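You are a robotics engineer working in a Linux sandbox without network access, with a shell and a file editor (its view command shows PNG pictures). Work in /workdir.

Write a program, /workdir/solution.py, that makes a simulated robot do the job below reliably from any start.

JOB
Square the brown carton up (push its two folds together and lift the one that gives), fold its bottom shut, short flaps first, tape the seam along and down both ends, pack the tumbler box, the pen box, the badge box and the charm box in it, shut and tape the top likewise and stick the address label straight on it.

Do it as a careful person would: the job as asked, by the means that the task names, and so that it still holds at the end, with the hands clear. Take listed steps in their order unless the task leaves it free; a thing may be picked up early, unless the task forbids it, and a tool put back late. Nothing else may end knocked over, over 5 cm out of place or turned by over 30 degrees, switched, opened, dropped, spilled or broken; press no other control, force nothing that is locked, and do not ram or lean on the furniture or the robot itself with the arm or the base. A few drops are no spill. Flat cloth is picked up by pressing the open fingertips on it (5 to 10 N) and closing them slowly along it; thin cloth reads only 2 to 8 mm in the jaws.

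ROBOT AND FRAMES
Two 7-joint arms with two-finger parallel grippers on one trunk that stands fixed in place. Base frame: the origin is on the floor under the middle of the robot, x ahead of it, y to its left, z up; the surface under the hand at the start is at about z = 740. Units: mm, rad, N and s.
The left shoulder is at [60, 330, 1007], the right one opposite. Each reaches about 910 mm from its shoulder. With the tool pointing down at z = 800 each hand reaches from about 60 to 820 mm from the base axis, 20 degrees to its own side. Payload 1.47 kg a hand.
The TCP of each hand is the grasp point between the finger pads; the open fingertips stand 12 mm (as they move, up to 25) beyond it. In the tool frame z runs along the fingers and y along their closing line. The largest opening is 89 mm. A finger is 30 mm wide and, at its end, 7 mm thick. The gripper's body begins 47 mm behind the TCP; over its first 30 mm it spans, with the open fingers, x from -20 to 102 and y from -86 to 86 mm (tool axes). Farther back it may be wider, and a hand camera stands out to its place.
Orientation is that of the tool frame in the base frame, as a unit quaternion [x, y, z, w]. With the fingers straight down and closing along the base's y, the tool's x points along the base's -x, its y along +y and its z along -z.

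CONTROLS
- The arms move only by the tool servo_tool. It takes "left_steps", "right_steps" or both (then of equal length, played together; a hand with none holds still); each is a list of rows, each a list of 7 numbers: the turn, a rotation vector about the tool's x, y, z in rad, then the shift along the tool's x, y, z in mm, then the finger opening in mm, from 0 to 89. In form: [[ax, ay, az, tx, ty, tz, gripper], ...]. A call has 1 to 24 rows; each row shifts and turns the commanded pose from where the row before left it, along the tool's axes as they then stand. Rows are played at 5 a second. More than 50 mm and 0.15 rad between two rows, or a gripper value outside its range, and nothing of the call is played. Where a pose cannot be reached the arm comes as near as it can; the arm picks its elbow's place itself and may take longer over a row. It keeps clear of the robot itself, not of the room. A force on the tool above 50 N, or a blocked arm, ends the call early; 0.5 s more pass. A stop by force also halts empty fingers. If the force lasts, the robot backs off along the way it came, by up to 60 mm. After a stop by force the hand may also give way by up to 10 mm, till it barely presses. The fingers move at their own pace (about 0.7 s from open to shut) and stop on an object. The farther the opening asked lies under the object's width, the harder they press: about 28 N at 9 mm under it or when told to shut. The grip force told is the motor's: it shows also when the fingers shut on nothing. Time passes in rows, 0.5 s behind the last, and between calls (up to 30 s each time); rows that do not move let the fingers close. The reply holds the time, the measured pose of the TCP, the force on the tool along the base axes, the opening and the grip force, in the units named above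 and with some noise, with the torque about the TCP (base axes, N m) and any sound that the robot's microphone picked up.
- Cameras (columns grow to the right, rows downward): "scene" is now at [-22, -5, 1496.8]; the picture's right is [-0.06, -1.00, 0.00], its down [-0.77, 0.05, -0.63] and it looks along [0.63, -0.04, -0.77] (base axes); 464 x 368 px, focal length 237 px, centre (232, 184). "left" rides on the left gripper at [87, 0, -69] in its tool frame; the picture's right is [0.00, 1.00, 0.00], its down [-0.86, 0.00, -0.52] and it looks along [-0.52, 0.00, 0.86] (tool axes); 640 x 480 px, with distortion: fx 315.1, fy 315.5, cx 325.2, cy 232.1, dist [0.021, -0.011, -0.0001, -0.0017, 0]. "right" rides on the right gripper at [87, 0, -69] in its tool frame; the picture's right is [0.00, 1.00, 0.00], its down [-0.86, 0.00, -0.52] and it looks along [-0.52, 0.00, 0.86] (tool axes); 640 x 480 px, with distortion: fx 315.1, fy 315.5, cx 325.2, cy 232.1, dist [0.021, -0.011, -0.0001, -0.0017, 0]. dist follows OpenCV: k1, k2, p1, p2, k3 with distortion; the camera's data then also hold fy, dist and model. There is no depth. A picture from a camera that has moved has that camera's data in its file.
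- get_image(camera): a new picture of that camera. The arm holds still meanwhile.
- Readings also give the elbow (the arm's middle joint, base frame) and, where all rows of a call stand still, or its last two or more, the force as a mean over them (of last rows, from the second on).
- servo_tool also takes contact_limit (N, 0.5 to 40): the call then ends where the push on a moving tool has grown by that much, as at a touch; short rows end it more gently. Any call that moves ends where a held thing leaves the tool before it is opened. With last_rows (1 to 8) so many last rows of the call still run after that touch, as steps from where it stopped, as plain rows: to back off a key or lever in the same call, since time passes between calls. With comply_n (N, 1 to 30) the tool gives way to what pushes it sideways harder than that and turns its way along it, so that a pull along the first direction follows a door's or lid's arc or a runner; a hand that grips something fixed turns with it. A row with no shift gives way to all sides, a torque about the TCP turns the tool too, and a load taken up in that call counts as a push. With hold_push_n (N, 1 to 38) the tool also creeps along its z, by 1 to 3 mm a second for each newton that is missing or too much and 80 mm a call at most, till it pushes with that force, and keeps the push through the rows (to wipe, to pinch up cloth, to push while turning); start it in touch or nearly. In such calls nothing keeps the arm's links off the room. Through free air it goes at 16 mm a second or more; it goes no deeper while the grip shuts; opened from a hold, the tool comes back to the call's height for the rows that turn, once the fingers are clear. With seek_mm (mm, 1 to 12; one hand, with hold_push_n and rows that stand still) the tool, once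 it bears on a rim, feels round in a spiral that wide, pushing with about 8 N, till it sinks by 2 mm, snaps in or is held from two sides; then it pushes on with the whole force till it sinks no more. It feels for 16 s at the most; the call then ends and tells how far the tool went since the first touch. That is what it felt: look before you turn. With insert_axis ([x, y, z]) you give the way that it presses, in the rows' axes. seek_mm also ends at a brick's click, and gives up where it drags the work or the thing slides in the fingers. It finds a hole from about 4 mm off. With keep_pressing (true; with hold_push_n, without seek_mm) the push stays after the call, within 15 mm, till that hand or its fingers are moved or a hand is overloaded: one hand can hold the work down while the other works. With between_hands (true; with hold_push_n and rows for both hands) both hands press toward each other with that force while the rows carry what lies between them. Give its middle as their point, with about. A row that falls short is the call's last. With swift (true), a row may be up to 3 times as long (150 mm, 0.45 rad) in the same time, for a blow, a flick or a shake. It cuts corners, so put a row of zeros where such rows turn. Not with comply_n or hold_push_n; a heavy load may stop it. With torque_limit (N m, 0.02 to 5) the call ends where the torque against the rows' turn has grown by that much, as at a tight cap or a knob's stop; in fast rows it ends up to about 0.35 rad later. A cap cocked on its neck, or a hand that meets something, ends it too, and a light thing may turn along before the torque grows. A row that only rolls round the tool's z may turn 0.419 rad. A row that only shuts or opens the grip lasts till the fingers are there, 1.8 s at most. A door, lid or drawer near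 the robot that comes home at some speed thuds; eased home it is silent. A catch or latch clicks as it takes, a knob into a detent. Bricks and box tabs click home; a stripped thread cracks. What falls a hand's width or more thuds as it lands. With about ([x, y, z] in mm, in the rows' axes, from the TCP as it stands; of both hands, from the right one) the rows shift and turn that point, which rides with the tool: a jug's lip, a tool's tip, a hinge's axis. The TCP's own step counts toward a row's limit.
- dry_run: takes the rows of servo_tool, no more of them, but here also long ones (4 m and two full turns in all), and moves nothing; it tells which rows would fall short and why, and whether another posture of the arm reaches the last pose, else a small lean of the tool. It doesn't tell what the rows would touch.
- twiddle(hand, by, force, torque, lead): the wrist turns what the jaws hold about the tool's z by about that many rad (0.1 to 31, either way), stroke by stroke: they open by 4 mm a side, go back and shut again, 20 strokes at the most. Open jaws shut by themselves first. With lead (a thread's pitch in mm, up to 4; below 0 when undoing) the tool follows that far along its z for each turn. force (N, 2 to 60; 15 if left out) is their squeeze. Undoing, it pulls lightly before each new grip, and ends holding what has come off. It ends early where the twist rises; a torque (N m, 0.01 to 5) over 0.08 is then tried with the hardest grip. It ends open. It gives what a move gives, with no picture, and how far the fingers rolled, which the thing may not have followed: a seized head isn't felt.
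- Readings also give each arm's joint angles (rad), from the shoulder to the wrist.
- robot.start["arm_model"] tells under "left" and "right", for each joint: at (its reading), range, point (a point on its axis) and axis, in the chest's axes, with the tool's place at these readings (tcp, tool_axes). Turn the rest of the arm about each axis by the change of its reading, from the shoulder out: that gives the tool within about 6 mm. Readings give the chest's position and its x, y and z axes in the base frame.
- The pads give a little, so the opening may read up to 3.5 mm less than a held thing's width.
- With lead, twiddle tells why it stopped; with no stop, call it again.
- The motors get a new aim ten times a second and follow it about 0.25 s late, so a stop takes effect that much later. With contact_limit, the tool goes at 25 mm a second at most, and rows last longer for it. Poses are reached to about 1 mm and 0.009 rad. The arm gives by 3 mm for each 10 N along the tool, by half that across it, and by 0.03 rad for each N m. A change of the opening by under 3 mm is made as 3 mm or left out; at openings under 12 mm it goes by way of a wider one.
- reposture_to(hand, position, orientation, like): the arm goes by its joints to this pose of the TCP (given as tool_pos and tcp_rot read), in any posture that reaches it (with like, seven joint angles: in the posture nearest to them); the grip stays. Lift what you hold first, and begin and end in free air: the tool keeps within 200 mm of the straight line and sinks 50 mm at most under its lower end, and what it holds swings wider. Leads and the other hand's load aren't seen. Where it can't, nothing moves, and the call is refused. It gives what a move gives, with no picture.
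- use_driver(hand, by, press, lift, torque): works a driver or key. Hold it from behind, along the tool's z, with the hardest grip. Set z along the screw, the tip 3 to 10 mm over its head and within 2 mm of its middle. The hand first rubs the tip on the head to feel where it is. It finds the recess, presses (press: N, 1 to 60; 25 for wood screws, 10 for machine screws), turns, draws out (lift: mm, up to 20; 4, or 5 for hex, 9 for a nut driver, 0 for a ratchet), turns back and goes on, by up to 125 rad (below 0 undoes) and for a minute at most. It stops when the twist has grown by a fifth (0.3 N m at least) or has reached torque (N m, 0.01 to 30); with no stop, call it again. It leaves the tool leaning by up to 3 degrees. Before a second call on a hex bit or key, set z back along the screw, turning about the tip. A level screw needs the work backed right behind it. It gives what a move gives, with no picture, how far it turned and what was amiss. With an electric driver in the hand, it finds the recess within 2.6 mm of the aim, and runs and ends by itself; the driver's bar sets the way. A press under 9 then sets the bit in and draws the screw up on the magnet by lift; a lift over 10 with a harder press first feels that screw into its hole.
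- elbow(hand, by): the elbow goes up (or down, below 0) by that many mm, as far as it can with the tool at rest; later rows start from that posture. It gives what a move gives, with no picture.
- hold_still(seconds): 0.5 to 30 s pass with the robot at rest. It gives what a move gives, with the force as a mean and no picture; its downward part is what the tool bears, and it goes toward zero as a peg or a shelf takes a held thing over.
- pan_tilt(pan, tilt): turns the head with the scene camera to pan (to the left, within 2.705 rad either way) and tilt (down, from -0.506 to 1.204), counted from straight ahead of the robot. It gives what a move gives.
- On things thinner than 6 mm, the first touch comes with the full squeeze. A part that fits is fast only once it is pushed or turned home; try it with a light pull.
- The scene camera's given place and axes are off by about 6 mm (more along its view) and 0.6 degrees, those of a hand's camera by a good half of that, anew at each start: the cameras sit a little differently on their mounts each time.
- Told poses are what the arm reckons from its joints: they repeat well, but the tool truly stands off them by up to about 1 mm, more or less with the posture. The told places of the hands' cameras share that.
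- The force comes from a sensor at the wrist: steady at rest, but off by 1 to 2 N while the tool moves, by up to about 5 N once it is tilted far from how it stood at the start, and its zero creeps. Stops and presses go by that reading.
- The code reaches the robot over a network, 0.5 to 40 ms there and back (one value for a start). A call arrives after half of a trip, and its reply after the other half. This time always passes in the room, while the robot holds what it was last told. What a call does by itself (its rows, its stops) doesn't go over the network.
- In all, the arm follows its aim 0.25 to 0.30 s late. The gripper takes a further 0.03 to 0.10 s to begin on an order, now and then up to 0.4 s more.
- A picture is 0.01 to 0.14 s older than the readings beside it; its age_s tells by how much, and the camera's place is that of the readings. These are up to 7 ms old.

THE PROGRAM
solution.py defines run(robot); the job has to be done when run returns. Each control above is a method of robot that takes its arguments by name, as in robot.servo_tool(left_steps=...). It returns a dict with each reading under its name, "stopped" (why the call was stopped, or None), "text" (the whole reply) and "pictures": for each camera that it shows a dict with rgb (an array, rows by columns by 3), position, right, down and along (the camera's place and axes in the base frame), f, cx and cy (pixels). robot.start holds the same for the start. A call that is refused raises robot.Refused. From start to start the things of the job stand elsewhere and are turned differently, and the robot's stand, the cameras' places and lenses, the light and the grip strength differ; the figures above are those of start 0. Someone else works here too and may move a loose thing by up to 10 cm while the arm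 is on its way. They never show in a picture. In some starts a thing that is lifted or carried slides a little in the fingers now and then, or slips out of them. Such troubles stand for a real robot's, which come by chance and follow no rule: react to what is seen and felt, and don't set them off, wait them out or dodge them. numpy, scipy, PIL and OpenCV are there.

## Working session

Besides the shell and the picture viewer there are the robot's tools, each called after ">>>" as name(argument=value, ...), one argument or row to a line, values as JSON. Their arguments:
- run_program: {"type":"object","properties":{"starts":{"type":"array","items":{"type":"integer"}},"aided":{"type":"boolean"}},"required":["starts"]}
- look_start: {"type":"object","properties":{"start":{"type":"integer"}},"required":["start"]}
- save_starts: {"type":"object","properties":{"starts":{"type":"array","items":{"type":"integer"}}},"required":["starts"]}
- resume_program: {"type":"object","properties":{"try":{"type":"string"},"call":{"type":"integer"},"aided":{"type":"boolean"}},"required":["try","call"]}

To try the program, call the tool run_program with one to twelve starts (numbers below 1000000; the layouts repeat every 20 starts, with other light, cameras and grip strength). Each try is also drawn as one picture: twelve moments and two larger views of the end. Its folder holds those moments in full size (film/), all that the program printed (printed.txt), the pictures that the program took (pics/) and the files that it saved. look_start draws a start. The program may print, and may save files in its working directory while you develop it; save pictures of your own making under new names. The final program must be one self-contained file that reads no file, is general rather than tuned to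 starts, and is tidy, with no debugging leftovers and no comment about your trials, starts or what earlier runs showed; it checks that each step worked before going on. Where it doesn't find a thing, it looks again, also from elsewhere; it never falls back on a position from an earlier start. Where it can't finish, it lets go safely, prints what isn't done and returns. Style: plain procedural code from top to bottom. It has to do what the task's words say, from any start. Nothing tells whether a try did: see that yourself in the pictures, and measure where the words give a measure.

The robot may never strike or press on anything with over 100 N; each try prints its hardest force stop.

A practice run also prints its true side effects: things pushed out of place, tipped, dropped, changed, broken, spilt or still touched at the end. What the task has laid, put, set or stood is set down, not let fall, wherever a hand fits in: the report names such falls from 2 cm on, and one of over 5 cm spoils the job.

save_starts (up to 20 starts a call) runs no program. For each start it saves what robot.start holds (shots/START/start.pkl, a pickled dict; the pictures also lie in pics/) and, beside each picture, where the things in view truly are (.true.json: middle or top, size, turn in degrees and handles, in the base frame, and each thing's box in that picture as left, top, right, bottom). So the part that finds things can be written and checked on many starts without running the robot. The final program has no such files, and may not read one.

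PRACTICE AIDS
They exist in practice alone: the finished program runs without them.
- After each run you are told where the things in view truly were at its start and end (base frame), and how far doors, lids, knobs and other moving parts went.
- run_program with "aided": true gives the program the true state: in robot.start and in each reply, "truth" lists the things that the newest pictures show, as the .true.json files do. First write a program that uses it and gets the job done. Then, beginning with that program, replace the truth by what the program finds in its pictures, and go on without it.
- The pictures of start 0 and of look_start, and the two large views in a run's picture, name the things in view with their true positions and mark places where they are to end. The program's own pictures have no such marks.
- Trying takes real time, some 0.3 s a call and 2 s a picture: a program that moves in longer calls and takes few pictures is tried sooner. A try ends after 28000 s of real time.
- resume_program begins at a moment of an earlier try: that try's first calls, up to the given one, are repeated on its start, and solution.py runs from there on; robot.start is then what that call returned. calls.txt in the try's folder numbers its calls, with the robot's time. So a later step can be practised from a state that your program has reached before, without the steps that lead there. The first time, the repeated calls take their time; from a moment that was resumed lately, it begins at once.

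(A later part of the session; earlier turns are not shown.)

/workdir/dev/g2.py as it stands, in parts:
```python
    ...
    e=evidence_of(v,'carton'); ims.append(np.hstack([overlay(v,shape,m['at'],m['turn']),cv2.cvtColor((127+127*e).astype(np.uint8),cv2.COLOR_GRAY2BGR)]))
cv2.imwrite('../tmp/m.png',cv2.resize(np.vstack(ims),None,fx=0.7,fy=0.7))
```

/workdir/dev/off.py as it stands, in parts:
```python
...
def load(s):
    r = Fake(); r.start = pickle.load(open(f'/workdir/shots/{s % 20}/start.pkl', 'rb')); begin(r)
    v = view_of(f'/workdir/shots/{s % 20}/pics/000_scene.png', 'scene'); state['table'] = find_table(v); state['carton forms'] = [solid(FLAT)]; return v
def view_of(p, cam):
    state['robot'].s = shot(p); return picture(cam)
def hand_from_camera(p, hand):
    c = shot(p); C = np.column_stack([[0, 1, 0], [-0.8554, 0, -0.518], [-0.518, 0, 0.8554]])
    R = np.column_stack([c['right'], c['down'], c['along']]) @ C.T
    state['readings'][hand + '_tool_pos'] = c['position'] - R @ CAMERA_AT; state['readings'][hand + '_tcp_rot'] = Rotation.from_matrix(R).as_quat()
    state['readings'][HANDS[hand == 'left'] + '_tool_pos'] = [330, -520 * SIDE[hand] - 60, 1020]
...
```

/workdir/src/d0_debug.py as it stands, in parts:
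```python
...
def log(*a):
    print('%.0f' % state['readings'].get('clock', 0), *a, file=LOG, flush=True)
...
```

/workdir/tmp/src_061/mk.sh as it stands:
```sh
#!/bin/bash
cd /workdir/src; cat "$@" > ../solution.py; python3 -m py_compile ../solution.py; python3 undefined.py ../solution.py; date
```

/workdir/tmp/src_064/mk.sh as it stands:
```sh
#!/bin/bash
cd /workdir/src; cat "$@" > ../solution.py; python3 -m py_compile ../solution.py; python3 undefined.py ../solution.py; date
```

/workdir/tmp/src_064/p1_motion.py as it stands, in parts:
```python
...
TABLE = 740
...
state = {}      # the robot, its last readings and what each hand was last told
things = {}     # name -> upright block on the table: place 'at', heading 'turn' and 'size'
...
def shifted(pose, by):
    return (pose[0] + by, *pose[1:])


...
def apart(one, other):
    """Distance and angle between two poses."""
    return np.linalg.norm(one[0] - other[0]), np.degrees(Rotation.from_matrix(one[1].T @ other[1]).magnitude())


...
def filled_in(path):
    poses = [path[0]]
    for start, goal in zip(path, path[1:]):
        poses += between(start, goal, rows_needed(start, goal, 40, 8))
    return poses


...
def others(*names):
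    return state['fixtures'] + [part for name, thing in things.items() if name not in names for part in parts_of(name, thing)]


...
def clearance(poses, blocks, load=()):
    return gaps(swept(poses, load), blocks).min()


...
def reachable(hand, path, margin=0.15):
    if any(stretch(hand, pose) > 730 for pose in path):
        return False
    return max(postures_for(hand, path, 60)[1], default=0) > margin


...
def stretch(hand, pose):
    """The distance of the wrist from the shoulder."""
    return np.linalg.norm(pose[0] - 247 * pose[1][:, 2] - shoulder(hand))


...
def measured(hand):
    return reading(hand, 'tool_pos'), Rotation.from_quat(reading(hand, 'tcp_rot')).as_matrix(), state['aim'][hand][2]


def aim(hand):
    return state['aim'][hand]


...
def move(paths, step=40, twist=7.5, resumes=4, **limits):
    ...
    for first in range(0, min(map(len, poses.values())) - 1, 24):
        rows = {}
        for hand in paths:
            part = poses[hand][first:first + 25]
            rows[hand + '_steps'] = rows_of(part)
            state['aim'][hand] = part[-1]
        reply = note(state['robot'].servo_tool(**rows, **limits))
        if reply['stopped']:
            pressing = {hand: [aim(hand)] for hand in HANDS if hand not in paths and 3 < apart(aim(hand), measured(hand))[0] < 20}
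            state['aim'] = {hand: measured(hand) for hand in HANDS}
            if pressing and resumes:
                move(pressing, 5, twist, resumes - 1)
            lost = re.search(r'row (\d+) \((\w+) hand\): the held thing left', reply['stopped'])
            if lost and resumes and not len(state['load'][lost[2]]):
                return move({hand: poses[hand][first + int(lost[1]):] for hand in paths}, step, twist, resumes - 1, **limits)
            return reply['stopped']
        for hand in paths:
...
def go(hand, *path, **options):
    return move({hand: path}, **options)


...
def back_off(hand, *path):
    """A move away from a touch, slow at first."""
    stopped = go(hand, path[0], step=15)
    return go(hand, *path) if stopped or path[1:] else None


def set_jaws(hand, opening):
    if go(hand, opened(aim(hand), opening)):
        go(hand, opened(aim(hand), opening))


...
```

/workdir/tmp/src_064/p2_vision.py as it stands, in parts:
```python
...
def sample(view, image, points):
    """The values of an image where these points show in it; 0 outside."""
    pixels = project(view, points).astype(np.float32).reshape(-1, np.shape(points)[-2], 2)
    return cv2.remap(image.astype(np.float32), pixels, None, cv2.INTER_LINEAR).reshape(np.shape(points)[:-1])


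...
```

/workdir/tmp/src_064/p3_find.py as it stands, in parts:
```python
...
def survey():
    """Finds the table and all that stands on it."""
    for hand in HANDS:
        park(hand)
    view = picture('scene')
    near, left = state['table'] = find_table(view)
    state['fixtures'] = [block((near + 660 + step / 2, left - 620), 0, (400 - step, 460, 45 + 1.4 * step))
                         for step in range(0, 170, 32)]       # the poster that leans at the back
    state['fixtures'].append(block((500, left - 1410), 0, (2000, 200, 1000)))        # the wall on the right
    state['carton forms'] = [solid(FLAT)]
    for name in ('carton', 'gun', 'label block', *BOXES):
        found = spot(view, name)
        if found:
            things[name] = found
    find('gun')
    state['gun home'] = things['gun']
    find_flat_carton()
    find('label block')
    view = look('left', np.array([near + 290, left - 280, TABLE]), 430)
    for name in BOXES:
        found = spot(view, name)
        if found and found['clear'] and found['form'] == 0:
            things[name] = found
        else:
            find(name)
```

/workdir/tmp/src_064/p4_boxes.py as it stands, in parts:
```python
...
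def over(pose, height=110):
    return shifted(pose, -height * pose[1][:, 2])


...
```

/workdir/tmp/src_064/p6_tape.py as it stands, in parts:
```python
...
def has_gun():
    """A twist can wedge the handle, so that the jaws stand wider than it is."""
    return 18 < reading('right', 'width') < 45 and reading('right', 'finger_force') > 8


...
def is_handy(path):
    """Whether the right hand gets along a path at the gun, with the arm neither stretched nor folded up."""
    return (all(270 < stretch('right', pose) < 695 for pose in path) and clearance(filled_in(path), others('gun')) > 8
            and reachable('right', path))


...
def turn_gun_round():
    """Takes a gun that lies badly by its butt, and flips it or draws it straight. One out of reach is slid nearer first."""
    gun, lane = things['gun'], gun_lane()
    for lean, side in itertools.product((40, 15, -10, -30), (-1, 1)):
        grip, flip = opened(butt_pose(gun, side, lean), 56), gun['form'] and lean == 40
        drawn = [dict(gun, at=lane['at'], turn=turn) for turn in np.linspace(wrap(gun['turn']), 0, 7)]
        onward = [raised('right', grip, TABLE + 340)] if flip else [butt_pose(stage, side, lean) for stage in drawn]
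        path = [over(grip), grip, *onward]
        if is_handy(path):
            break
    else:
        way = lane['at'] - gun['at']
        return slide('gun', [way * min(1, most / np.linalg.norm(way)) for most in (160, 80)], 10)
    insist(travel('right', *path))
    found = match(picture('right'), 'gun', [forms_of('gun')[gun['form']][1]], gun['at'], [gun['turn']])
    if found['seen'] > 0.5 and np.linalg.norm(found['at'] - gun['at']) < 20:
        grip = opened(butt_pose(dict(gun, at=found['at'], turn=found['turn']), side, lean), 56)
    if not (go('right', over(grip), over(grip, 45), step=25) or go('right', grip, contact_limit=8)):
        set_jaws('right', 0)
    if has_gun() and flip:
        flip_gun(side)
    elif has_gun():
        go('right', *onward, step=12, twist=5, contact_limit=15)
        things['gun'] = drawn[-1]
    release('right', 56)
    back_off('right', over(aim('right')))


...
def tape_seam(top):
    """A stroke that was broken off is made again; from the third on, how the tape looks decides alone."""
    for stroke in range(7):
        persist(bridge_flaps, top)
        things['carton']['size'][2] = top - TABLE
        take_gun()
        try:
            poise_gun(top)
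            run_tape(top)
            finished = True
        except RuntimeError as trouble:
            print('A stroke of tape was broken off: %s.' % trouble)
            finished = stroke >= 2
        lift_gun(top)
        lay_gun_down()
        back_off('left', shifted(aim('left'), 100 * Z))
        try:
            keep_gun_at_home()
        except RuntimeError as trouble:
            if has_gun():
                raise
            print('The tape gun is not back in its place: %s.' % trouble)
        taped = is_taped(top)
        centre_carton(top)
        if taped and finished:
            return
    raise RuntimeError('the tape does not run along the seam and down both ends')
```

View /workdir/runs/064_start162/film.png

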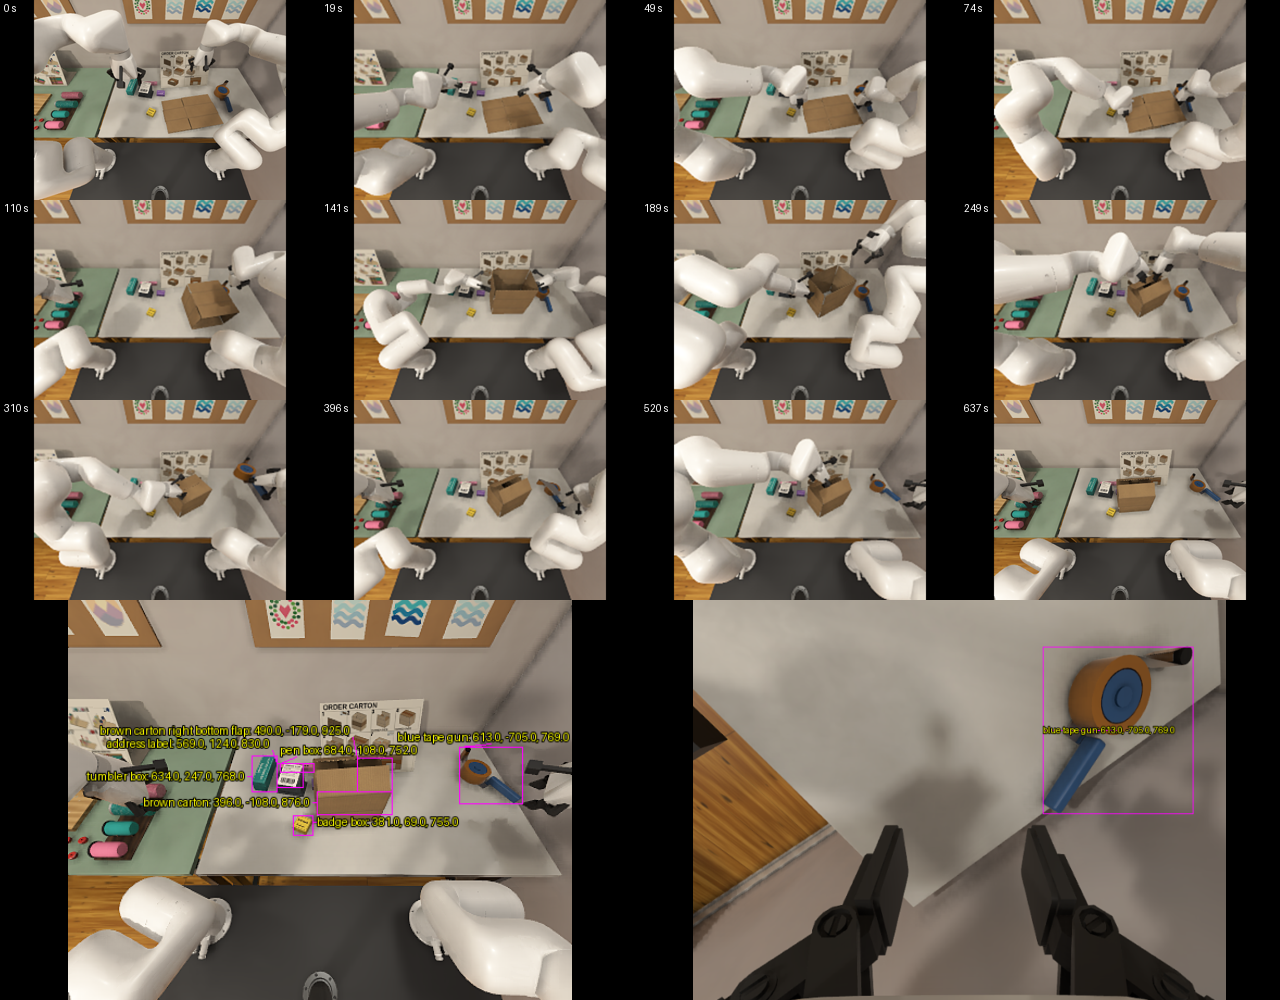

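```bash
cd /workdir/runs; python3 - <<'E'
import pickle,glob
d,t,f=pickle.load(open(sorted(glob.glob('064_start162/at*survey.pkl'))[0],'rb'))
print(d['table'], f[-1], t['gun'])
E
sed -n 257,345p 064_start162/log.txt | cut -c1-150 | grep -v "SPOT\|RESUMED\|release\|back_off<turn" ; ls 064_start162 | head -80 | tr '\n' ' '; cat ../dev/off.py
```

```text
(np.float64(188.0), np.float64(424.0)) {'at': array([ 500., -986.,  740.]), 'turn': 0, 'size': array([2000.,  200., 1000.])} {'at': array([ 539.69962851, -526.89336609,  740.        ]), 'turn': np.float64(-4.959191460646244), 'size': array([310., 126.,  60.]), 'form': 0, 'clear': np.True_}
505 == is_taped 928.5
510 travel<look r [ 428 -219 1147] F[-0.1  0.3  0.3] w88.8  
510 == tape_share
510    -> tape_share 0.0
510    -> is_taped False
510 == centre_carton 928.5
510 == bridge_flaps 928.5
513 travel<park r [ 330 -583 1022] F[0.6 0.2 0.2] w88.8  
514 take_posture<bridge_flaps l [ 330  460 1020] F[ 1.3 -0.5  0.2] w75.9  
519 SWING left [-2.4  1.5  2.4  2.6 -0.9  1.5 -0.7] [ 0.7  0.   0.2  1.7  0.1  0.9 -0.2] True
520 travel<bridge_flaps l [ 439 -133 1036] F[1.6 0.  1. ] w75.9  
521 ELBOW left [ 107.   279.9 1297.1] [ 107.   279.9 1297.1] [0.67, 0.06, 0.2, 1.98, 0.14, 0.59, -0.27]
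526 bridge_flaps<persist l [ 437 -129  949] F[ 0.3  2.3 12. ] w76.8  
526 == bear_down left 23
527 bear_down<bridge_flaps l [ 436 -129  953] F[1.4 1.6 7.1] w75.9  
528 bear_down<bridge_flaps l [ 437 -129  950] F[ 1.3  0.9 11.6] w76.5  
528 bear_down<bridge_flaps l [ 437 -130  949] F[ 0.7  3.9 21.2] w78.0  
528    -> bear_down -1.8
528 == take_gun
532 travel<look r [ 573 -680 1033] F[0.5 0.5 0.1] w88.8  
532 == turn_gun_round
538 travel<turn_gun_round r [ 510 -777  888] F[ 2.5 21.3 12. ] w54.9  
541 turn_gun_round<take_gun l [ 437 -132  949] F[ 1.3  0.4 25.6] w78.3  
541 turn_gun_round<take_gun r [ 510 -778  874] F[-1.5  6.3  2.6] w55.2  STOP stopped in row 4 (right hand): the force on the tool passed its limit at 
548 travel<look r [ 574 -681 1032] F[0.7 0.1 0. ] w88.8  
548 == turn_gun_round
554 travel<turn_gun_round r [ 511 -777  887] F[ 2.4 24.1 14.6] w55.2  
556 turn_gun_round<take_gun r [ 514 -776  819] F[-1.6 16.2  9.1] w54.9  
558 turn_gun_round<take_gun l [ 438 -133  949] F[ 3.5 -1.4 24.8] w77.7  
558 turn_gun_round<take_gun r [ 514 -776  818] F[-0.9  4.   1.6] w55.5  STOP stopped in row 1 (right hand): the force on the tool changed by as much a
565 travel<look r [ 575 -680 1032] F[0.3 0.2 0. ] w88.8  
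565 == turn_gun_round
572 travel<turn_gun_round r [ 511 -778  886] F[ 0.9 24.  13.6] w55.2  
575 turn_gun_round<take_gun l [ 439 -133  949] F[ 4.2 -3.3 23.9] w77.1  
575 turn_gun_round<take_gun r [ 509 -778  865] F[0.4 3.2 0.7] w55.5  STOP stopped in row 4 (right hand): the force on the tool passed its limit at 50 
582 travel<look r [ 572 -682 1033] F[ 1.2 -0.4  0.1] w88.8  
582 == turn_gun_round
588 travel<turn_gun_round r [ 511 -777  887] F[ 2.4 24.7 14.1] w54.9  
591 turn_gun_round<take_gun l [ 438 -133  949] F[ 4.3 -5.  23.5] w76.8  
591 turn_gun_round<take_gun r [ 509 -777  869] F[-1.   5.6  2.1] w55.5  STOP stopped in row 4 (right hand): the force on the tool passed its limit at 
598 travel<look r [ 574 -680 1032] F[0.5 0.3 0.3] w88.5  
598 == turn_gun_round
604 travel<turn_gun_round r [ 511 -777  886] F[ 3.3 22.2 12.6] w54.3  
607 turn_gun_round<take_gun l [ 438 -133  949] F[ 4.4 -4.7 23.9] w76.8  
607 turn_gun_round<take_gun r [ 509 -778  874] F[0.1 4.8 1.8] w55.2  STOP stopped in row 4 (right hand): the force on the tool passed its limit at 50 
614 travel<look r [ 575 -680 1032] F[ 0.4  0.  -0.1] w88.8  
614 == turn_gun_round
622 travel<turn_gun_round l [ 438 -133  949] F[ 4.8 -4.4 24.6] w77.1  
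622 travel<turn_gun_round r [ 507 -779  888] F[0.  3.  1.3] w55.5  STOP stopped in row 17 (right hand): the force on the tool passed its limit at 50 N
622 RAISED turn_gun_round RuntimeError('a move was stopped: stopped in row 17 (right hand): the force on the tool passed its limit at 50 N (the readin
622 RAISED take_gun RuntimeError('a move was stopped: stopped in row 17 (right hand): the force on the tool passed its limit at 50 N (the readings are
622 RAISED tape_seam RuntimeError('a move was stopped: stopped in row 17 (right hand): the force on the tool passed its limit at 50 N (the readings ar
622 == let_go
625 back_off<let_go l [ 436 -128 1020] F[1.9 0.  0.8] w74.7  
625 back_off<let_go l [ 436 -128 1020] F[1.9 0.  0.8] w74.7  
629 change_posture<change_posture l [ 330  460 1020] F[ 1.1 -0.4 -0.5] w74.7  
629 POSTURE left [-0.5  0.2  1.5  2.2  1.2 -0.2 -1.3] [ 0.4 -1.2 -0.7  2.7 -0.7  1.2 -1. ] 
632 back_off<let_go r [ 507 -779 1020] F[ 0.5  0.8 -0.3] w55.5  
637 change_posture<change_posture r [ 330 -580 1021] F[0.6 0.3 0.5] w55.5  
637 POSTURE right [-0.3  0.6 -0.8  1.2  0.7  1.4  1.5] [-0.  -0.8 -0.7  2.5 -0.3  1.  -1.6] 
at0030_survey.pkl at0033_choose_work_place.pkl at0114_square_up.pkl at0181_stand_carton.pkl at0267_fold_flaps.pkl calls.txt film film.png log.txt pics printed.txt solution.py v01.json v01.png v02.json v02.png v03.json v03.png v04.json v04.png v05.json v05.png v06.json v06.png v07.json v07.png v08.json v08.png v09.json v09.png v10.json v10.png v11.json v11.png v12.json v12.png v13.json v13.png v14.json v14.png v15.json v15.png v16.json v16.png v17.json v17.png v18.json v18.png v19.json v19.png v20.json v20.png v21.json v21.png v22.json v22.png v23.json v23.png v24.json v24.png v25.json v25.png v26.json v26.png v27.json v27.png v28.json v28.png v29.json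 v29.png v30.json v30.png v31.json v31.png v32.json v32.png v33.json v33.png v34.json v34.png import json, glob, sys, time, pickle, os
for f in sorted(glob.glob('/workdir/src/p[1-8]_*.py')): exec(open(f).read())
np.set_printoptions(precision=1, suppress=True, linewidth=200)
def shot(p):
    c = json.load(open(p[:-4] + '.json')); c['rgb'] = cv2.imread(p)[..., ::-1].copy(); return c
class Fake:
    def get_image(self, camera): return {'pictures': {camera: self.s}}
def load(s):
    r = Fake(); r.start = pickle.load(open(f'/workdir/shots/{s % 20}/start.pkl', 'rb')); begin(r)
    v = view_of(f'/workdir/shots/{s % 20}/pics/000_scene.png', 'scene'); state['table'] = find_table(v); state['carton forms'] = [solid(FLAT)]; return v
def view_of(p, cam):
    state['robot'].s = shot(p); return picture(cam)
def hand_from_camera(p, hand):
    c = shot(p); C = np.column_stack([[0, 1, 0], [-0.8554, 0, -0.518], [-0.518, 0, 0.8554]])
    R = np.column_stack([c['right'], c['down'], c['along']]) @ C.T
    state['readings'][hand + '_tool_pos'] = c['position'] - R @ CAMERA_AT; state['readings'][hand + '_tcp_rot'] = Rotation.from_matrix(R).as_quat()
    state['readings'][HANDS[hand == 'left'] + '_tool_pos'] = [330, -520 * SIDE[hand] - 60, 1020]
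def truth(s):
    return {t['name']: t for f in glob.glob('/workdir/shots/%d/pics/*.true.json' % s) for t in json.load(open(f))['things']}
def overlay(v, shape, at, turn, im=None):
    if im is None: im = np.clip(cv2.cvtColor(cv2.merge([v['hue'], v['saturation'], v['value']]), cv2.COLOR_HSV2BGR) * 200, 0, 255).astype(np.uint8)
    m = silhouette(v, shape, at, turn); im[cv2.morphologyEx(m, cv2.MORPH_GRADIENT, np.ones((2, 2))) > 0] = (0, 0, 255); return im
```

```bash
cd /workdir/dev; cat > w1.py <<'E'
exec(open('off.py').read())
def rect(v, rgb, x0,x1,y0,y1,s=1.0):
    xs,ys=np.arange(x1,x0,-1/s),np.arange(y1,y0,-1/s)
    grid=np.stack([*np.meshgrid(xs,ys,indexing='ij'),np.full((len(xs),len(ys)),TABLE)],-1)
    im=np.stack([sample(v,v[k],grid) for k in ('hue','saturation','value')],-1)
    im=np.clip(cv2.cvtColor(im,cv2.COLOR_HSV2BGR)*200,0,255).astype(np.uint8)
    for y in range(-1100,700,100):
        c=int((y1-y)*s); cv2.line(im,(c,0),(c,12),(0,0,255),1); cv2.putText(im,str(y),(c-15,24),0,0.35,(0,0,255))
    for x in range(0,1200,100):
        r=int((x1-x)*s); cv2.line(im,(0,r),(12,r),(0,0,255),1); cv2.putText(im,str(x),(14,r),0,0.35,(0,0,255))
    return im
load(2)
ims=[]
v=view_of('/workdir/runs/064_start162/v01.png','scene'); ims.append(rect(v,None,100,1000,-1100,600,0.6))
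p='/workdir/runs/064_start162/v26.png'; hand_from_camera(p,'right'); v=view_of(p,'right'); ims.append(rect(v,None,100,1000,-1100,600,0.6))
cv2.imwrite('../tmp/m.png',np.vstack(ims))
E
python3 w1.py
```

```text
(no output)
```

View /workdir/tmp/m.png

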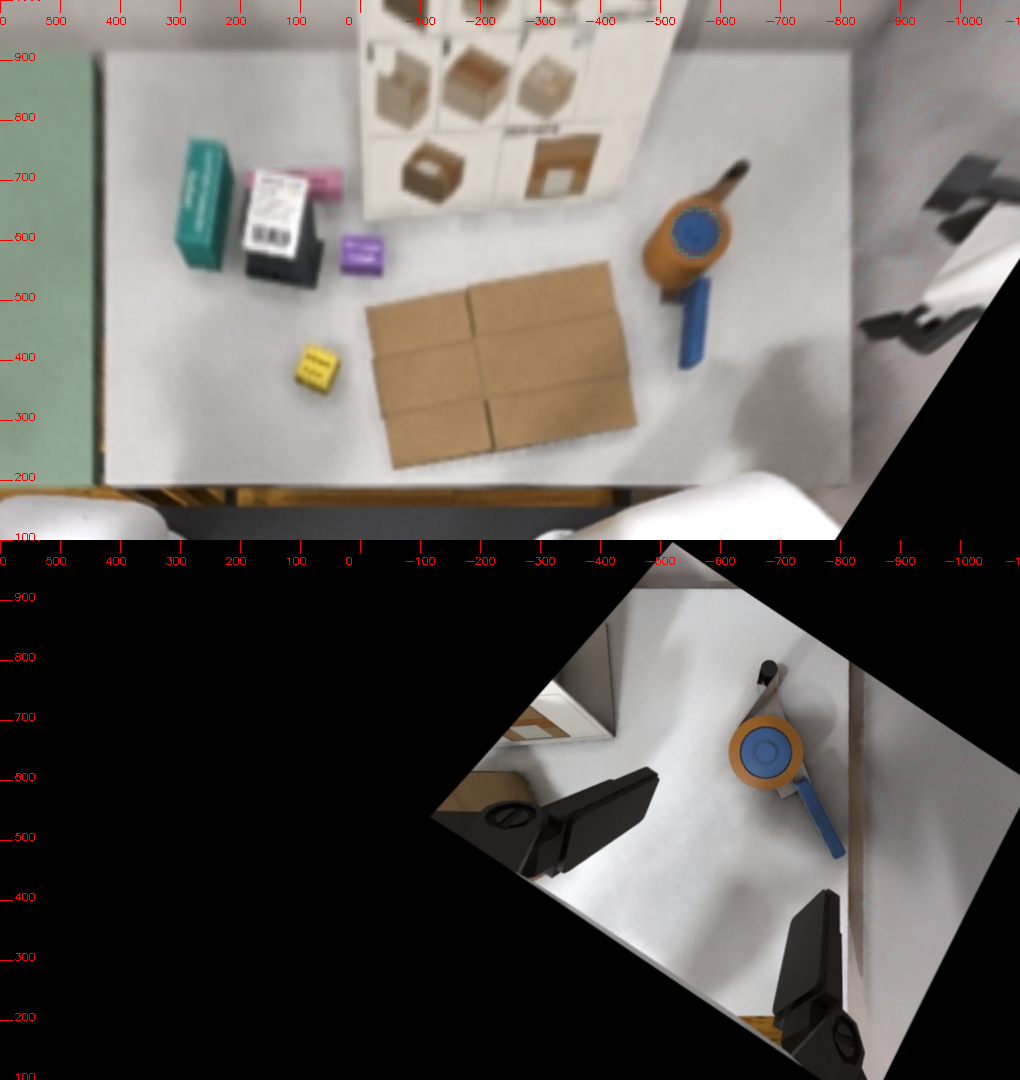

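```bash
cd /workdir/runs; for s in 163 169; do echo == $s; awk '/== take_gun/{f=1} f' 064_start$s/log.txt | grep -v "== \|SWING\|ELBOW\|bear_down\|travel<\|bridge" | sed 's/| l .*T\[[^]]*\]//' | cut -c1-170 | head -44; done; grep -n "50 N\|5[0-9] N" 064_start168/log.txt | cut -c1-220
```

```text
== 163
356 SPOT v16 gun [ 681.5 -651. ] -4.2 form 0 clear 
366 take_gun<tape_seam r [ 621 -664  828] F[ 0.2 -0.6  0.2] w55.6  
370 take_gun<tape_seam r [ 635 -666  772] F[-0.6 -1.1 -0.3] w55.6  
371 set_jaws<take_gun r [ 635 -665  773] F[ 1.2 -0.1  1.7] w22.0  
374 take_gun<tape_seam r [ 636 -666  823] F[ 0.  -0.8 -4. ] w22.0  
377 poise_gun<tape_seam r [ 454 -568 1021] F[ 0.1 -0.8 -4.4] w22.0 g28  
382 poise_gun<tape_seam r [ 587 -382 1188] F[-1.8 -1.7 -5.3] w22.0 g28  
388 touch_right_end<run_tape r [ 669 -523 1064] F[-1.8 -1.8 -5.4] w22.0 g28  
392 touch_right_end<run_tape r [ 668 -523  972] F[-1.7 -1.8 -5.3] w22.0 g28   
394 touch_right_end<run_tape r [ 657 -505  971] F[-0.9 -3.4 -5.5] w22.0 g28  : rip STOP stopped in row 10 (right hand): the force on the tool changed by as much as was as
394    -> touch_right_end -4.3
394    -> allow_for_slide -3.0
395 roll<run_tape r [ 656 -502  974] F[ 1.9 -7.8 -5. ] w22.0 g28   
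396 roll<run_tape r [ 655 -501  975] F[ 2.8 -9.2 -4.7] w22.0 g28   
398 roll<run_tape r [ 654 -500  985] F[ 2.2 -8.2 -5.9] w22.0 g28  : rip 
398 roll<run_tape r [ 654 -499  985] F[ 2.3 -8.8 -5.6] w22.0 g28   
399 roll<run_tape r [ 653 -498  986] F[ 2.7 -9.4 -5.2] w22.0 g27   
400 roll<run_tape r [ 652 -497  995] F[ 2.2 -8.4 -6.2] w22.4 g28   
401 roll<run_tape r [ 652 -496  996] F[ 2.8 -9.8 -5.7] w22.4 g28   
402 roll<run_tape r [ 652 -494 1008] F[ 1.9 -8.2 -5.7] w22.4 g28  : rip 
403 roll<run_tape r [ 651 -493 1009] F[ 3.1 -9.6 -4.9] w22.4 g28   
403    -> roll 3.1
405 round_corner<run_tape r [ 644 -480 1041] F[ 1.7 -7.4 -5.5] w22.4 g28   
406 round_corner<run_tape r [ 644 -476 1046] F[ 0.  -3.4 -5.3] w22.4 g28  : rip 
407 RESUMED ['right'] stopped in row 1 (left hand): the held thing left the tool; the comman [-1.  -2.9 -5. ]
409 round_corner<run_tape r [ 641 -476 1049] F[-1.5 -1.9 -5.3] w22.0 g28   
409 round_corner<run_tape r [ 641 -476 1049] F[-1.5 -1.9 -5.3] w22.0 g28   
413 run_tape<tape_seam r [ 602 -408 1113] F[ 0.1 -2.1 -4.1] w22.0 g27   
414 roll<run_tape r [ 602 -411 1105] F[ 1.7 -4.7  1.3] w22.0 g28   
415 roll<run_tape r [ 603 -412 1105] F[ 1.9 -5.3  4.5] w22.0 g27   
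417 roll<run_tape r [ 586 -382 1111] F[ 3.1 -6.3  3.1] w22.0 g28   
417 roll<run_tape r [ 586 -383 1111] F[ 3.  -6.3  4.1] w22.0 g28   
419 roll<run_tape r [ 569 -354 1116] F[ 3.7 -7.1  5.2] w22.0 g28   
421 roll<run_tape r [ 551 -323 1119] F[ 3.9 -6.9  4.7] w22.0 g28   
423 roll<run_tape r [ 533 -291 1122] F[ 2.9 -5.5  3.7] w22.4 g28   
424 roll<run_tape r [ 515 -260 1124] F[ 3.9 -5.6  3. ] w22.4 g27   
425 roll<run_tape r [ 515 -260 1124] F[ 3.8 -5.4  4.3] w22.4 g28   
425    -> roll 3.5
425    -> allow_for_slide 3.5
425 RAISED run_tape RuntimeError('no tape comes off the roll') 
426 back_off<lift_gun r [ 514 -259 1144] F[-0.1 -1.  -5. ] w22.0 g28  
427 back_off<lift_gun r [ 514 -258 1163] F[-0.2 -1.2 -4.8] w22.0 g28  
429 lift_gun<tape_seam r [ 586 -381 1189] F[ 0.5 -1.4 -4.2] w22.0 g28 : snap 
437 lay_gun_down<tape_seam r [ 632 -662  833] F[ 1.  -0.9 -4.1] w22.0 g27  
== 169
333 SPOT v18 gun [ 533.8 -660.8] 353.3 form 0 clear 
341 take_gun<tape_seam r [ 474 -671  827] F[ 0.5 -0.1  0. ] w55.9  
344 take_gun<tape_seam r [ 488 -672  773] F[-0.7 -0.7  0.7] w55.9  
346 set_jaws<take_gun r [ 488 -672  773] F[0.6 1.1 2. ] w22.0  
348 take_gun<tape_seam r [ 488 -672  822] F[ 0.4 -0.2 -4.1] w22.0  
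351 poise_gun<tape_seam r [ 455 -566 1021] F[ 0.4 -0.4 -3.8] w22.0 g20  
356 poise_gun<tape_seam r [ 577 -381 1187] F[ 0.6 -1.  -4.1] w22.0 g19  
362 touch_right_end<run_tape r [ 655 -525 1064] F[ 0.4 -0.9 -4.1] w22.0 g20  
366 touch_right_end<run_tape r [ 654 -524  972] F[ 0.3 -1.  -4.3] w22.0 g21   
369 touch_right_end<run_tape r [ 641 -500  971] F[ 0.4 -1.3 -4.4] w22.0 g20  : rip STOP stopped in row 12 (right hand): the force on the tool changed by as much as was as
369    -> touch_right_end 2.0
369    -> allow_for_slide 2.0
370 roll<run_tape r [ 639 -499  974] F[ 4.2 -7.5 -3.8] w22.0 g20   
371 roll<run_tape r [ 638 -499  974] F[ 3.9 -7.7 -3.8] w22.0 g20   
371 roll<run_tape r [ 638 -497  974] F[ 3.8 -7.6 -4.1] w22.4 g20   
372 roll<run_tape r [ 637 -495  974] F[ 3.7 -8.1 -4. ] w22.4 g20   
373 roll<run_tape r [ 636 -494  974] F[ 3.7 -8.2 -3.8] w22.4 g20   
374 roll<run_tape r [ 635 -492  983] F[ 3.9 -7.1 -5.4] w22.4 g20  : rip 
375 roll<run_tape r [ 635 -492  984] F[ 4.  -7.1 -5.2] w22.4 g20   
376 roll<run_tape r [ 634 -490  985] F[ 4.  -7.7 -5.2] w22.8 g20   
376 roll<run_tape r [ 634 -489  984] F[ 4.2 -7.8 -4.5] w22.8 g20   
377 roll<run_tape r [ 633 -488  984] F[ 4.1 -8.  -4.4] w22.8 g20   
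378 roll<run_tape r [ 632 -487  994] F[ 3.8 -7.8 -5.1] w22.8 g20   
379 roll<run_tape r [ 632 -486  995] F[ 4.1 -7.9 -4.9] w22.8 g20   
380 roll<run_tape r [ 631 -485  995] F[ 4.2 -8.1 -4.6] w22.8 g20   
380 roll<run_tape r [ 632 -484  995] F[ 4.3 -8.1 -4.2] w22.8 g20   
381 roll<run_tape r [ 630 -483  995] F[ 4.2 -8.  -4.2] w22.8 g20   
382 roll<run_tape r [ 630 -481 1006] F[ 3.7 -7.3 -5.4] w22.8 g20  : rip 
383 roll<run_tape r [ 629 -481 1006] F[ 4.5 -8.6 -4.6] w22.8 g20   
383    -> roll 19.0
385 round_corner<run_tape r [ 622 -467 1039] F[ 3.5 -6.3 -5.1] w22.8 g20   
386 round_corner<run_tape r [ 622 -464 1044] F[ 2.3 -4.  -3.8] w22.0 g20  : rip 
387 round_corner<run_tape r [ 622 -462 1049] F[ 0.8 -1.2 -4.1] w22.0 g20   
391 run_tape<tape_seam r [ 592 -408 1113] F[ 0.6 -1.1 -4.2] w22.0 g20   
393 roll<run_tape r [ 590 -408 1102] F[ 0.3 -0.6 -4.4] w22.0 g20   
394 roll<run_tape r [ 591 -409 1096] F[ 1.2 -1.6 -4.2] w22.0 g20   
395 roll<run_tape r [ 590 -409 1090] F[ 1.3 -1.9 -4.2] w22.0 g20   
396 roll<run_tape r [ 591 -409 1083] F[ 0.9 -1.9 -4.1] w22.0 g20   
396 RAISED roll RuntimeError('the gun or the carton has shifted') 
396 RAISED run_tape RuntimeError('the gun or the carton has shifted') 
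397 back_off<lift_gun r [ 591 -410 1124] F[ 0.4 -0.7 -4.4] w22.0 g20  
398 back_off<lift_gun r [ 590 -410 1144] F[ 0.6 -0.8 -4.4] w22.0 g20  
401 lift_gun<tape_seam r [ 576 -382 1190] F[ 0.2 -0.8 -4. ] w22.0 g20 : snap 
409 lay_gun_down<tape_seam r [ 489 -674  834] F[ 0.2 -0.8 -4.1] w22.0 g20  
```

```bash
cd /workdir/runs; for s in 163 169; do echo == $s; awk '/== touch_right_end/{f=1} f' 064_start$s/log.txt | grep "| l" | sed 's/ r \[.*| l/ l/' | cut -c1-110 | head -24 | awk 'NR%2==1'; grep "SPOT.*carton" 064_start$s/log.txt | tail -3 | cut -c1-110; done; grep -n "STOP" 064_start168/log.txt | cut -c1-220
```

```text
== 163
392 touch_right_end<run_tape l [ 462.3 -164.   947.9] F[-1.6  7.1 21.9] T[-5.2 -0.3 -3.5]  
395 roll<run_tape l [ 463.6 -164.2  952.4] F[1.  5.4 4.4] T[-5.6  0.  -3.6]  
398 roll<run_tape l [ 462.7 -163.4  952.2] F[-0.6  6.3  5. ] T[-5.1  0.1 -4.1] : rip 
399 roll<run_tape l [ 463.  -162.9  951.9] F[-0.6  7.2  4.6] T[-5.3  0.1 -4.1]  
401 roll<run_tape l [ 462.9 -162.9  952.1] F[-0.7  7.3  4.9] T[-5.2  0.2 -4.1]  
403 roll<run_tape l [ 463.  -162.9  952.1] F[-0.5  7.3  4.6] T[-5.3  0.2 -4.3]  
406 round_corner<run_tape l [ 463.6 -164.3  952.6] F[1.2 3.5 4.5] T[-6.1  0.  -4.3] : rip 
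409 round_corner<run_tape l [ 463.7 -163.9  953.2] F[ 2.5  3.9 -0.3] T[-5.9  0.  -4.4]  
414 roll<run_tape l [ 463.3 -164.3  953.4] F[ 1.8  3.9 -0.3] T[-6.4  0.5 -4.5]  
417 roll<run_tape l [ 462.5 -164.3  953.1] F[1.2 4.3 0.1] T[-6.3  1.1 -5. ]  
419 roll<run_tape l [ 462.8 -164.1  953.1] F[ 1.3  4.4 -0.1] T[-6.6  1.  -5. ]  
423 roll<run_tape l [ 462.9 -164.   953.1] F[0.9 4.5 0.3] T[-6.3  1.3 -5.2]  
464 SPOT v19 carton [ 433.5 -130.3] 125.9 form 0 clear true [ 437.5 -130.5  876. ] 126.0 kbf=86 ktf=1 kw=90 fb
466 SPOT v20 carton [ 432.3 -128.7] 126.3 form 0 clear true [ 437.5 -130.5  876. ] 126.0 kbf=86 kw=90 fbf=87 f
502 SPOT v21 carton [ 499.8 -230.7] 119.1 form 0 clear true [ 503.5 -232.5  876. ] 119.0 kbf=86 kw=90 fbf=87 f
== 169
366 touch_right_end<run_tape l [ 456.  -158.6  947.7] F[-2.5  5.6 21.7] T[-3.6 -1.8 -1.2]  
370 roll<run_tape l [ 455.6 -158.5  951.6] F[-2.8  5.9  5.4] T[-3.6 -1.3 -1.1]  
371 roll<run_tape l [ 455.6 -158.3  951.7] F[-2.5  6.1  5.4] T[-3.5 -1.3 -1.4]  
373 roll<run_tape l [ 455.8 -158.2  951.7] F[-2.4  6.3  5.5] T[-3.5 -1.5 -1.1]  
375 roll<run_tape l [ 455.8 -158.2  951.6] F[-2.4  6.1  5.4] T[-3.5 -1.5 -1.1]  
376 roll<run_tape l [ 455.8 -158.2  951.8] F[-2.5  6.4  5.8] T[-3.3 -1.5 -1.1]  
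378 roll<run_tape l [ 455.8 -158.2  951.8] F[-2.6  6.4  5.9] T[-3.3 -1.5 -1.1]  
380 roll<run_tape l [ 455.7 -158.2  951.8] F[-2.6  6.2  5.7] T[-3.3 -1.5 -1. ]  
381 roll<run_tape l [ 455.8 -158.2  951.8] F[-2.5  6.3  5.6] T[-3.6 -1.5 -1.1]  
383 roll<run_tape l [ 456.  -158.1  952.1] F[-2.8  6.7  6.4] T[-3.3 -1.7 -1. ]  
386 round_corner<run_tape l [ 456.3 -158.4  951.8] F[-2.5  5.4  5.3] T[-3.7 -2.  -0.7] : rip 
391 run_tape<tape_seam l [ 456.3 -158.5  951.8] F[-1.8  4.6  5.1] T[-3.8 -2.  -0.8]  
223 SPOT v16 carton [ 496.7 -233.5] 118.8 form 0 clear true [ 496.5 -230.5  876. ] 119.0 kbf=0 ktf=1 kw=90 fbf
312 SPOT v17 carton [ 495.3 -231.5] 118.8 form 0 clear true [ 495.5 -229.5  876. ] 119.0 kbf=50 kw=90 fbf=49 f
436 SPOT v21 carton [ 487.6 -217.5] 118.7 form 0 clear true [ 487. -214.  876.] 119.0 kbf=87 kw=90 fbf=87 ftf=
39:51 lower<carry l [428 150 769] F[0.  0.2 0.2] w31.6  STOP stopped in row 10 (left hand): the force on the tool changed by as much as was asked; the commanded pose now l
71:142 turn_carton<persist l [529 -59 882] F[0.  3.6 0.7] w45.1 r [ 534 -361  882] F[ 0.4 -2.4 -2. ] w44.3  STOP stopped in row 12 (right hand): the force on the tool changed by as much as was asked; the commanded pose n
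80:156 turn_carton<persist l [436 -81 892] F[-0.7  3.2  0.4] w45.1 r [ 585 -344  896] F[ 1.3 -2.5 -2.2] w44.8  STOP stopped in row 10 (left hand): the force on the tool changed by as much as was asked; the commanded pose
153:324 touch_right_end<run_tape r [ 653 -482  972] F[ 0.5 -0.3 -5.4] w21.9 g28 | l [ 473.8 -139.7  948.1] F[-1.7  4.5 25.7] T[ 0.9  0.4 -2.2]  STOP stopped in row 12 (right hand): the force on the tool changed by as muc
268:366 lower<lay_gun_down r [ 488 -518  784] F[-1.   0.9 -1.9] w21.9 g28 | l [ 486.9 -131.2 1000.7] F[0.9 0.9 1. ] T[ 0.8  1.1 -1.6]  STOP stopped in row 4 (right hand): the force on the tool changed by as much as was a
```

```bash
cd /workdir/runs; grep -n -i "limit at\|force" 064_start168/calls.txt | cut -c1-200 | tail -5; tail -12 064_start168/log.txt | cut -c1-160; tail -8 064_start168/calls.txt | cut -c1-160
```

```text
362 == lower right
364 lower<lay_gun_down r [ 489 -519  786] F[-0.2  0.7 -1.6] w21.9 g28 | l [ 486.9 -131.2 1000.7] F[1.  0.9 0.9] T[ 0.6  1.1 -1.8]  
366 lower<lay_gun_down r [ 488 -518  784] F[-1.   0.9 -1.9] w21.9 g28 | l [ 486.9 -131.2 1000.7] F[0.9 0.9 1. ] T[ 0.8  1.1 -1.6]  STOP stopped in row 4 (right 
366    -> lower 11.9
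367 set_jaws<release r [ 490 -520  783] F[-0.9  1.   0.1] w55.6 g0 | l [ 486.8 -131.2 1000.8] F[0.9 0.9 1.1] T[ 0.9  1.2 -1.7]  
368 back_off<lay_gun_down r [ 476 -522  798] F[-0.7  1.   0. ] w55.6 | l [ 487.  -131.2 1000.7] F[1.  1.  1.1] T[ 0.8  1.3 -1.9]  
370 back_off<lay_gun_down r [ 476 -522  949] F[-0.7  0.6  0.4] w55.6 | l [ 486.8 -131.3 1000.8] F[1. 1. 1.] T[ 0.7  1.2 -1.9]  
371 back_off<let_go l [ 487 -131 1020] F[0.9 1.  0.9] w76.4  
375 change_posture<change_posture l [ 331  461 1020] F[ 0.8 -0.1  0.5] w76.4  
375 POSTURE left [-0.4  0.5  1.4  2.1  1.  -0.3 -1.4] [-1.5 -1.2  0.6  2.6  0.9  1.5 -2.3] 
376 back_off<let_go r [ 475 -522 1020] F[-1.   1.   0.2] w55.6 | l [ 330.7  460.7 1019.8] F[ 0.8 -0.1  0.5] T[0.4 1.2 0.2]  
381 travel<park r [ 330 -582 1019] F[-0.5  0.2  0.6] w55.6 | l [ 330.7  460.6 1019.8] F[0.8 0.  0.3] T[0.1 1.1 0.1]  
174 367.4 s servo_tool
175 368.3 s servo_tool
176 369.9 s servo_tool
177 370.8 s servo_tool
178 374.0 s reposture_to
179 374.9 s servo_tool
180 376.4 s servo_tool
181 380.7 s servo_tool
```

```bash
cd /workdir/src; python3 - <<'E'
def sub(f,a,b):
    s=open(f).read(); assert s.count(a)==1,(f,a,s.count(a)); open(f,'w').write(s.replace(a,b))
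sub('p1_motion.py',"3 < apart(aim(hand), measured(hand))[0] < 20}","apart(aim(hand), measured(hand))[0] > 3}")
sub('p3_find.py',"left - 1410","left - 1365")
sub('p6_tape.py',"""    return (all(270 < stretch('right', pose) < 695 for pose in path) and clearance(filled_in(path), others('gun')) > 8
            and reachable('right', path))""","""    return (all(270 < stretch('right', pose) < 695 for pose in path)
            and clearance(filled_in(path), others('gun')) > 8 + 10 * state['touches'].count('gun') and reachable('right', path))""")
sub('p6_tape.py',"""    if not (go('right', over(grip), over(grip, 45), step=25) or go('right', grip, contact_limit=8)):
        set_jaws('right', 0)
    if has_gun() and flip:""","""    if go('right', over(grip), grip, contact_limit=8):
        state['touches'].append('gun')
    else:
        set_jaws('right', 0)
    if has_gun() and flip:""")
sub('p6_tape.py',"""        back_off('left', shifted(aim('left'), 100 * Z))
        try:""","""        back_off('left', shifted(aim('left'), 100 * Z))
        things['carton']['size'][2] += 60       # flaps that the tape does not hold spring up
        try:""")
E
grep -n "touches" p*.py; ./mk.sh p[1-8]_*.py; cd ../dev; time ./all.sh
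```

```text
p1_motion.py:265:                 aim={hand: (None, None, 89) for hand in HANDS}, load={hand: () for hand in HANDS}, fixtures=[], touches=[],
p4_boxes.py:36:    return clearance([over(pose, height) for height in (0, 25, 50, 80, 110)], others(name)) - 4 * state['touches'].count(name)
p4_boxes.py:139:        state['touches'].append(name)
p6_tape.py:89:            and clearance(filled_in(path), others('gun')) > 8 + 10 * state['touches'].count('gun') and reachable('right', path))
p6_tape.py:130:        state['touches'].append('gun')
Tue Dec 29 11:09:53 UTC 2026
0: r:bad Pl Pr Pl Pl Pr Pr Pr Pl l:tum r:tum r:pen r:bad r:cha Pr Pl Pr Pr Pr Pl Pl Pl Pl Pl OK
1: Pl drag l:pen Pl Pl Pr Pl Pr Pr Pl Pr Pr Pr Pl l:tum r:tum r:pen r:bad r:cha Pr Pl Pr Pl Pr Pr Pr Pl Pl Pl Pl Pl OK
2: Pl Pr Pl Pl Pr Pl Pl Pr Pr Pr Pl Pl l:tum Pl r:tum Pl l:pen r:pen r:bad r:cha Pr r:cha Pl Pr Pl Pr Pr Pr Pl Pl Pl OK
3: Pr drag l:pen Pl Pl Pr Pl Pr Pl Pr Pr Pr Pl l:pen l:tum Pl Pl r:tum r:pen r:bad r:cha r:cha Pl Pl Pr Pr Pr Pl Pl Pl Pl Pl OK
4: Pr Pr Pr Pl Pl Pr Pr Pr Pl r:tum l:pen Pl r:pen l:bad Pl Pl r:bad r:cha Pr Pl Pl Pr Pr Pr Pl Pl Pl OK
5: drag Pr Pl Pr Pr Pl Pl Pl Pr Pr Pr Pl l:tum r:tum r:pen r:bad l:cha Pl r:cha Pl Pl Pl Pl Pr Pr Pr Pl Pl OK
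6: l:pen Pl Pl Pl Pr [travel<fold_long_flaps<persist: right fell short] Pr Pl Pl Pr Pr Pr Pl Pl l:tum r:tum r:pen r:bad Pr l:cha r:cha Pr Pl Pr Pl Pr Pr Pr [take_posture<take_label<stick_label: left fell short] Pl Pl Pl Pl OK
7: Pr Pl Pl Pr Pr Pr Pl l:tum Pl r:tum r:pen r:bad r:cha Pl Pl Pr Pr Pr Pl Pl Pl Pl OK
8: l:pen Pr Pl Pl Pl Pr Pr Pr Pl Pl l:tum r:tum Pl r:pen r:bad Pr r:cha Pr Pr Pl Pr Pr Pr [take_posture<take_label<stick_label: left fell short] Pl Pl Pl OK
9: Pr Pl Pr Pl Pl Pr Pl Pr Pr Pr Pl r:tum r:pen r:bad l:cha r:cha Pr Pl Pr Pr Pr Pl Pl Pl Pl Pl OK
10: l:pen Pl Pl Pr Pl Pr Pl Pl Pr Pr Pr Pl Pl l:tum Pl r:tum r:pen r:bad r:cha Pr Pl Pl Pr Pr Pr Pl Pl Pl [cp<cp<travel: left fell short] Pl Pl OK
11: Pl Pr Pl Pr Pl Pr Pr Pr Pl Pl l:tum Pl r:tum r:pen l:bad r:bad Pr r:cha Pl Pl Pr Pr Pr Pl Pl Pl OK
12: Pr r:cha Pr Pr Pr Pr Pl Pl Pr Pr Pr Pl l:tum Pl Pl r:tum r:pen r:bad Pr r:cha Pl Pl Pr Pr Pr [take_posture<take_label<stick_label: left fell short] Pl Pl [cp<cp<travel: left fell short] Pl OK
13: l:tum r:pen Pl Pr Pr Pr Pl Pl Pr Pr Pr Pl r:tum r:pen r:bad r:cha Pl Pr Pr Pr Pl Pl Pl Pl Pl OK
14: Pl drag l:pen Pr Pl Pr [cp<cp<travel: right fell short] Pr Pl Pr Pr Pr Pl Pl l:tum r:tum Pl r:pen r:bad l:cha Pl Pl r:cha Pl Pl Pr Pr Pr Pl Pl Pl Pl Pl OK
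15: drag r:pen Pl Pl Pr Pr Pr Pl Pr Pl Pl Pr Pr Pr Pl Pl l:tum Pl r:tum r:pen r:bad r:cha Pr Pl Pl Pr Pr Pr Pl Pl Pl Pl Pl OK
16: l:bad Pl Pr Pr Pl Pl Pr Pr Pr Pl l:tum r:tum r:pen r:bad r:cha Pr r:cha Pl Pr Pr Pr Pl Pl Pl Pl OK
17: [cp<cp<travel: left fell short] Pl Pl Pr Pr Pr Pl Pr Pr Pr Pl r:tum r:pen r:bad l:cha r:cha Pl Pl Pr Pr Pr Pl Pl Pl Pl OK
18: drag l:pen Pr Pl Pr Pl Pl Pr Pr Pl Pl Pr Pr Pr Pl Pl l:tum Pl r:tum l:pen r:pen l:bad r:bad r:cha Pr Pl Pr Pl Pr Pr Pr Pl Pl Pl Pl OK
19: Pl Pr Pr [cp<cp<travel: right fell short] Pr Pl Pr Pr Pr Pl l:tum Pl r:tum l:pen r:pen r:bad l:cha Pl r:cha Pl Pl Pr Pr Pr Pl Pl Pl Pl OK
real	4m44.961s
user	9m3.398s
sys	0m0.339s
```

```bash
cd /workdir/src; ./mk.sh p[1-8]_*.py d0_debug.py; rm -rf ../tmp/src_065; cp -r ../src ../tmp/src_065; cat > ../dev/dg.py <<'E'
import sys,re,glob
for d in sorted(glob.glob('/workdir/runs/%s_start*'%sys.argv[1])):
    L=open(d+'/log.txt').read().split('\n'); out=[]
    for l in L:
        t=l.split(' ')[0]
        if 'RAISED' in l and (not out or l.split(' ',3)[-1][:40] not in out[-1]): out.append(t+' R:'+l.split(' ',2)[2][:110])
        elif 'STOP' in l and ('its limit' in l or 'blocked' in l or ('left the tool' in l)): out.append(t+' '+l.split(' ')[1]+' '+l.split('STOP')[1][11:62])
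        elif 'snap' in l and 'lift_gun' not in l: out.append(t+' snap '+l.split(' ')[1])
        elif re.search(r'crack|thud|crunch',l): out.append(t+' '+l.split(' ')[1]+' '+re.search(r'crack|thud|crunch',l)[0])
    print(d.split('/')[-1], L[-2].split(' ')[0], 'strokes',sum('== run_tape' in l for l in L)); [print('    ',o) for o in out]
E
```

```text
undefined Spy line 2019
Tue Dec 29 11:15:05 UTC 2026
```

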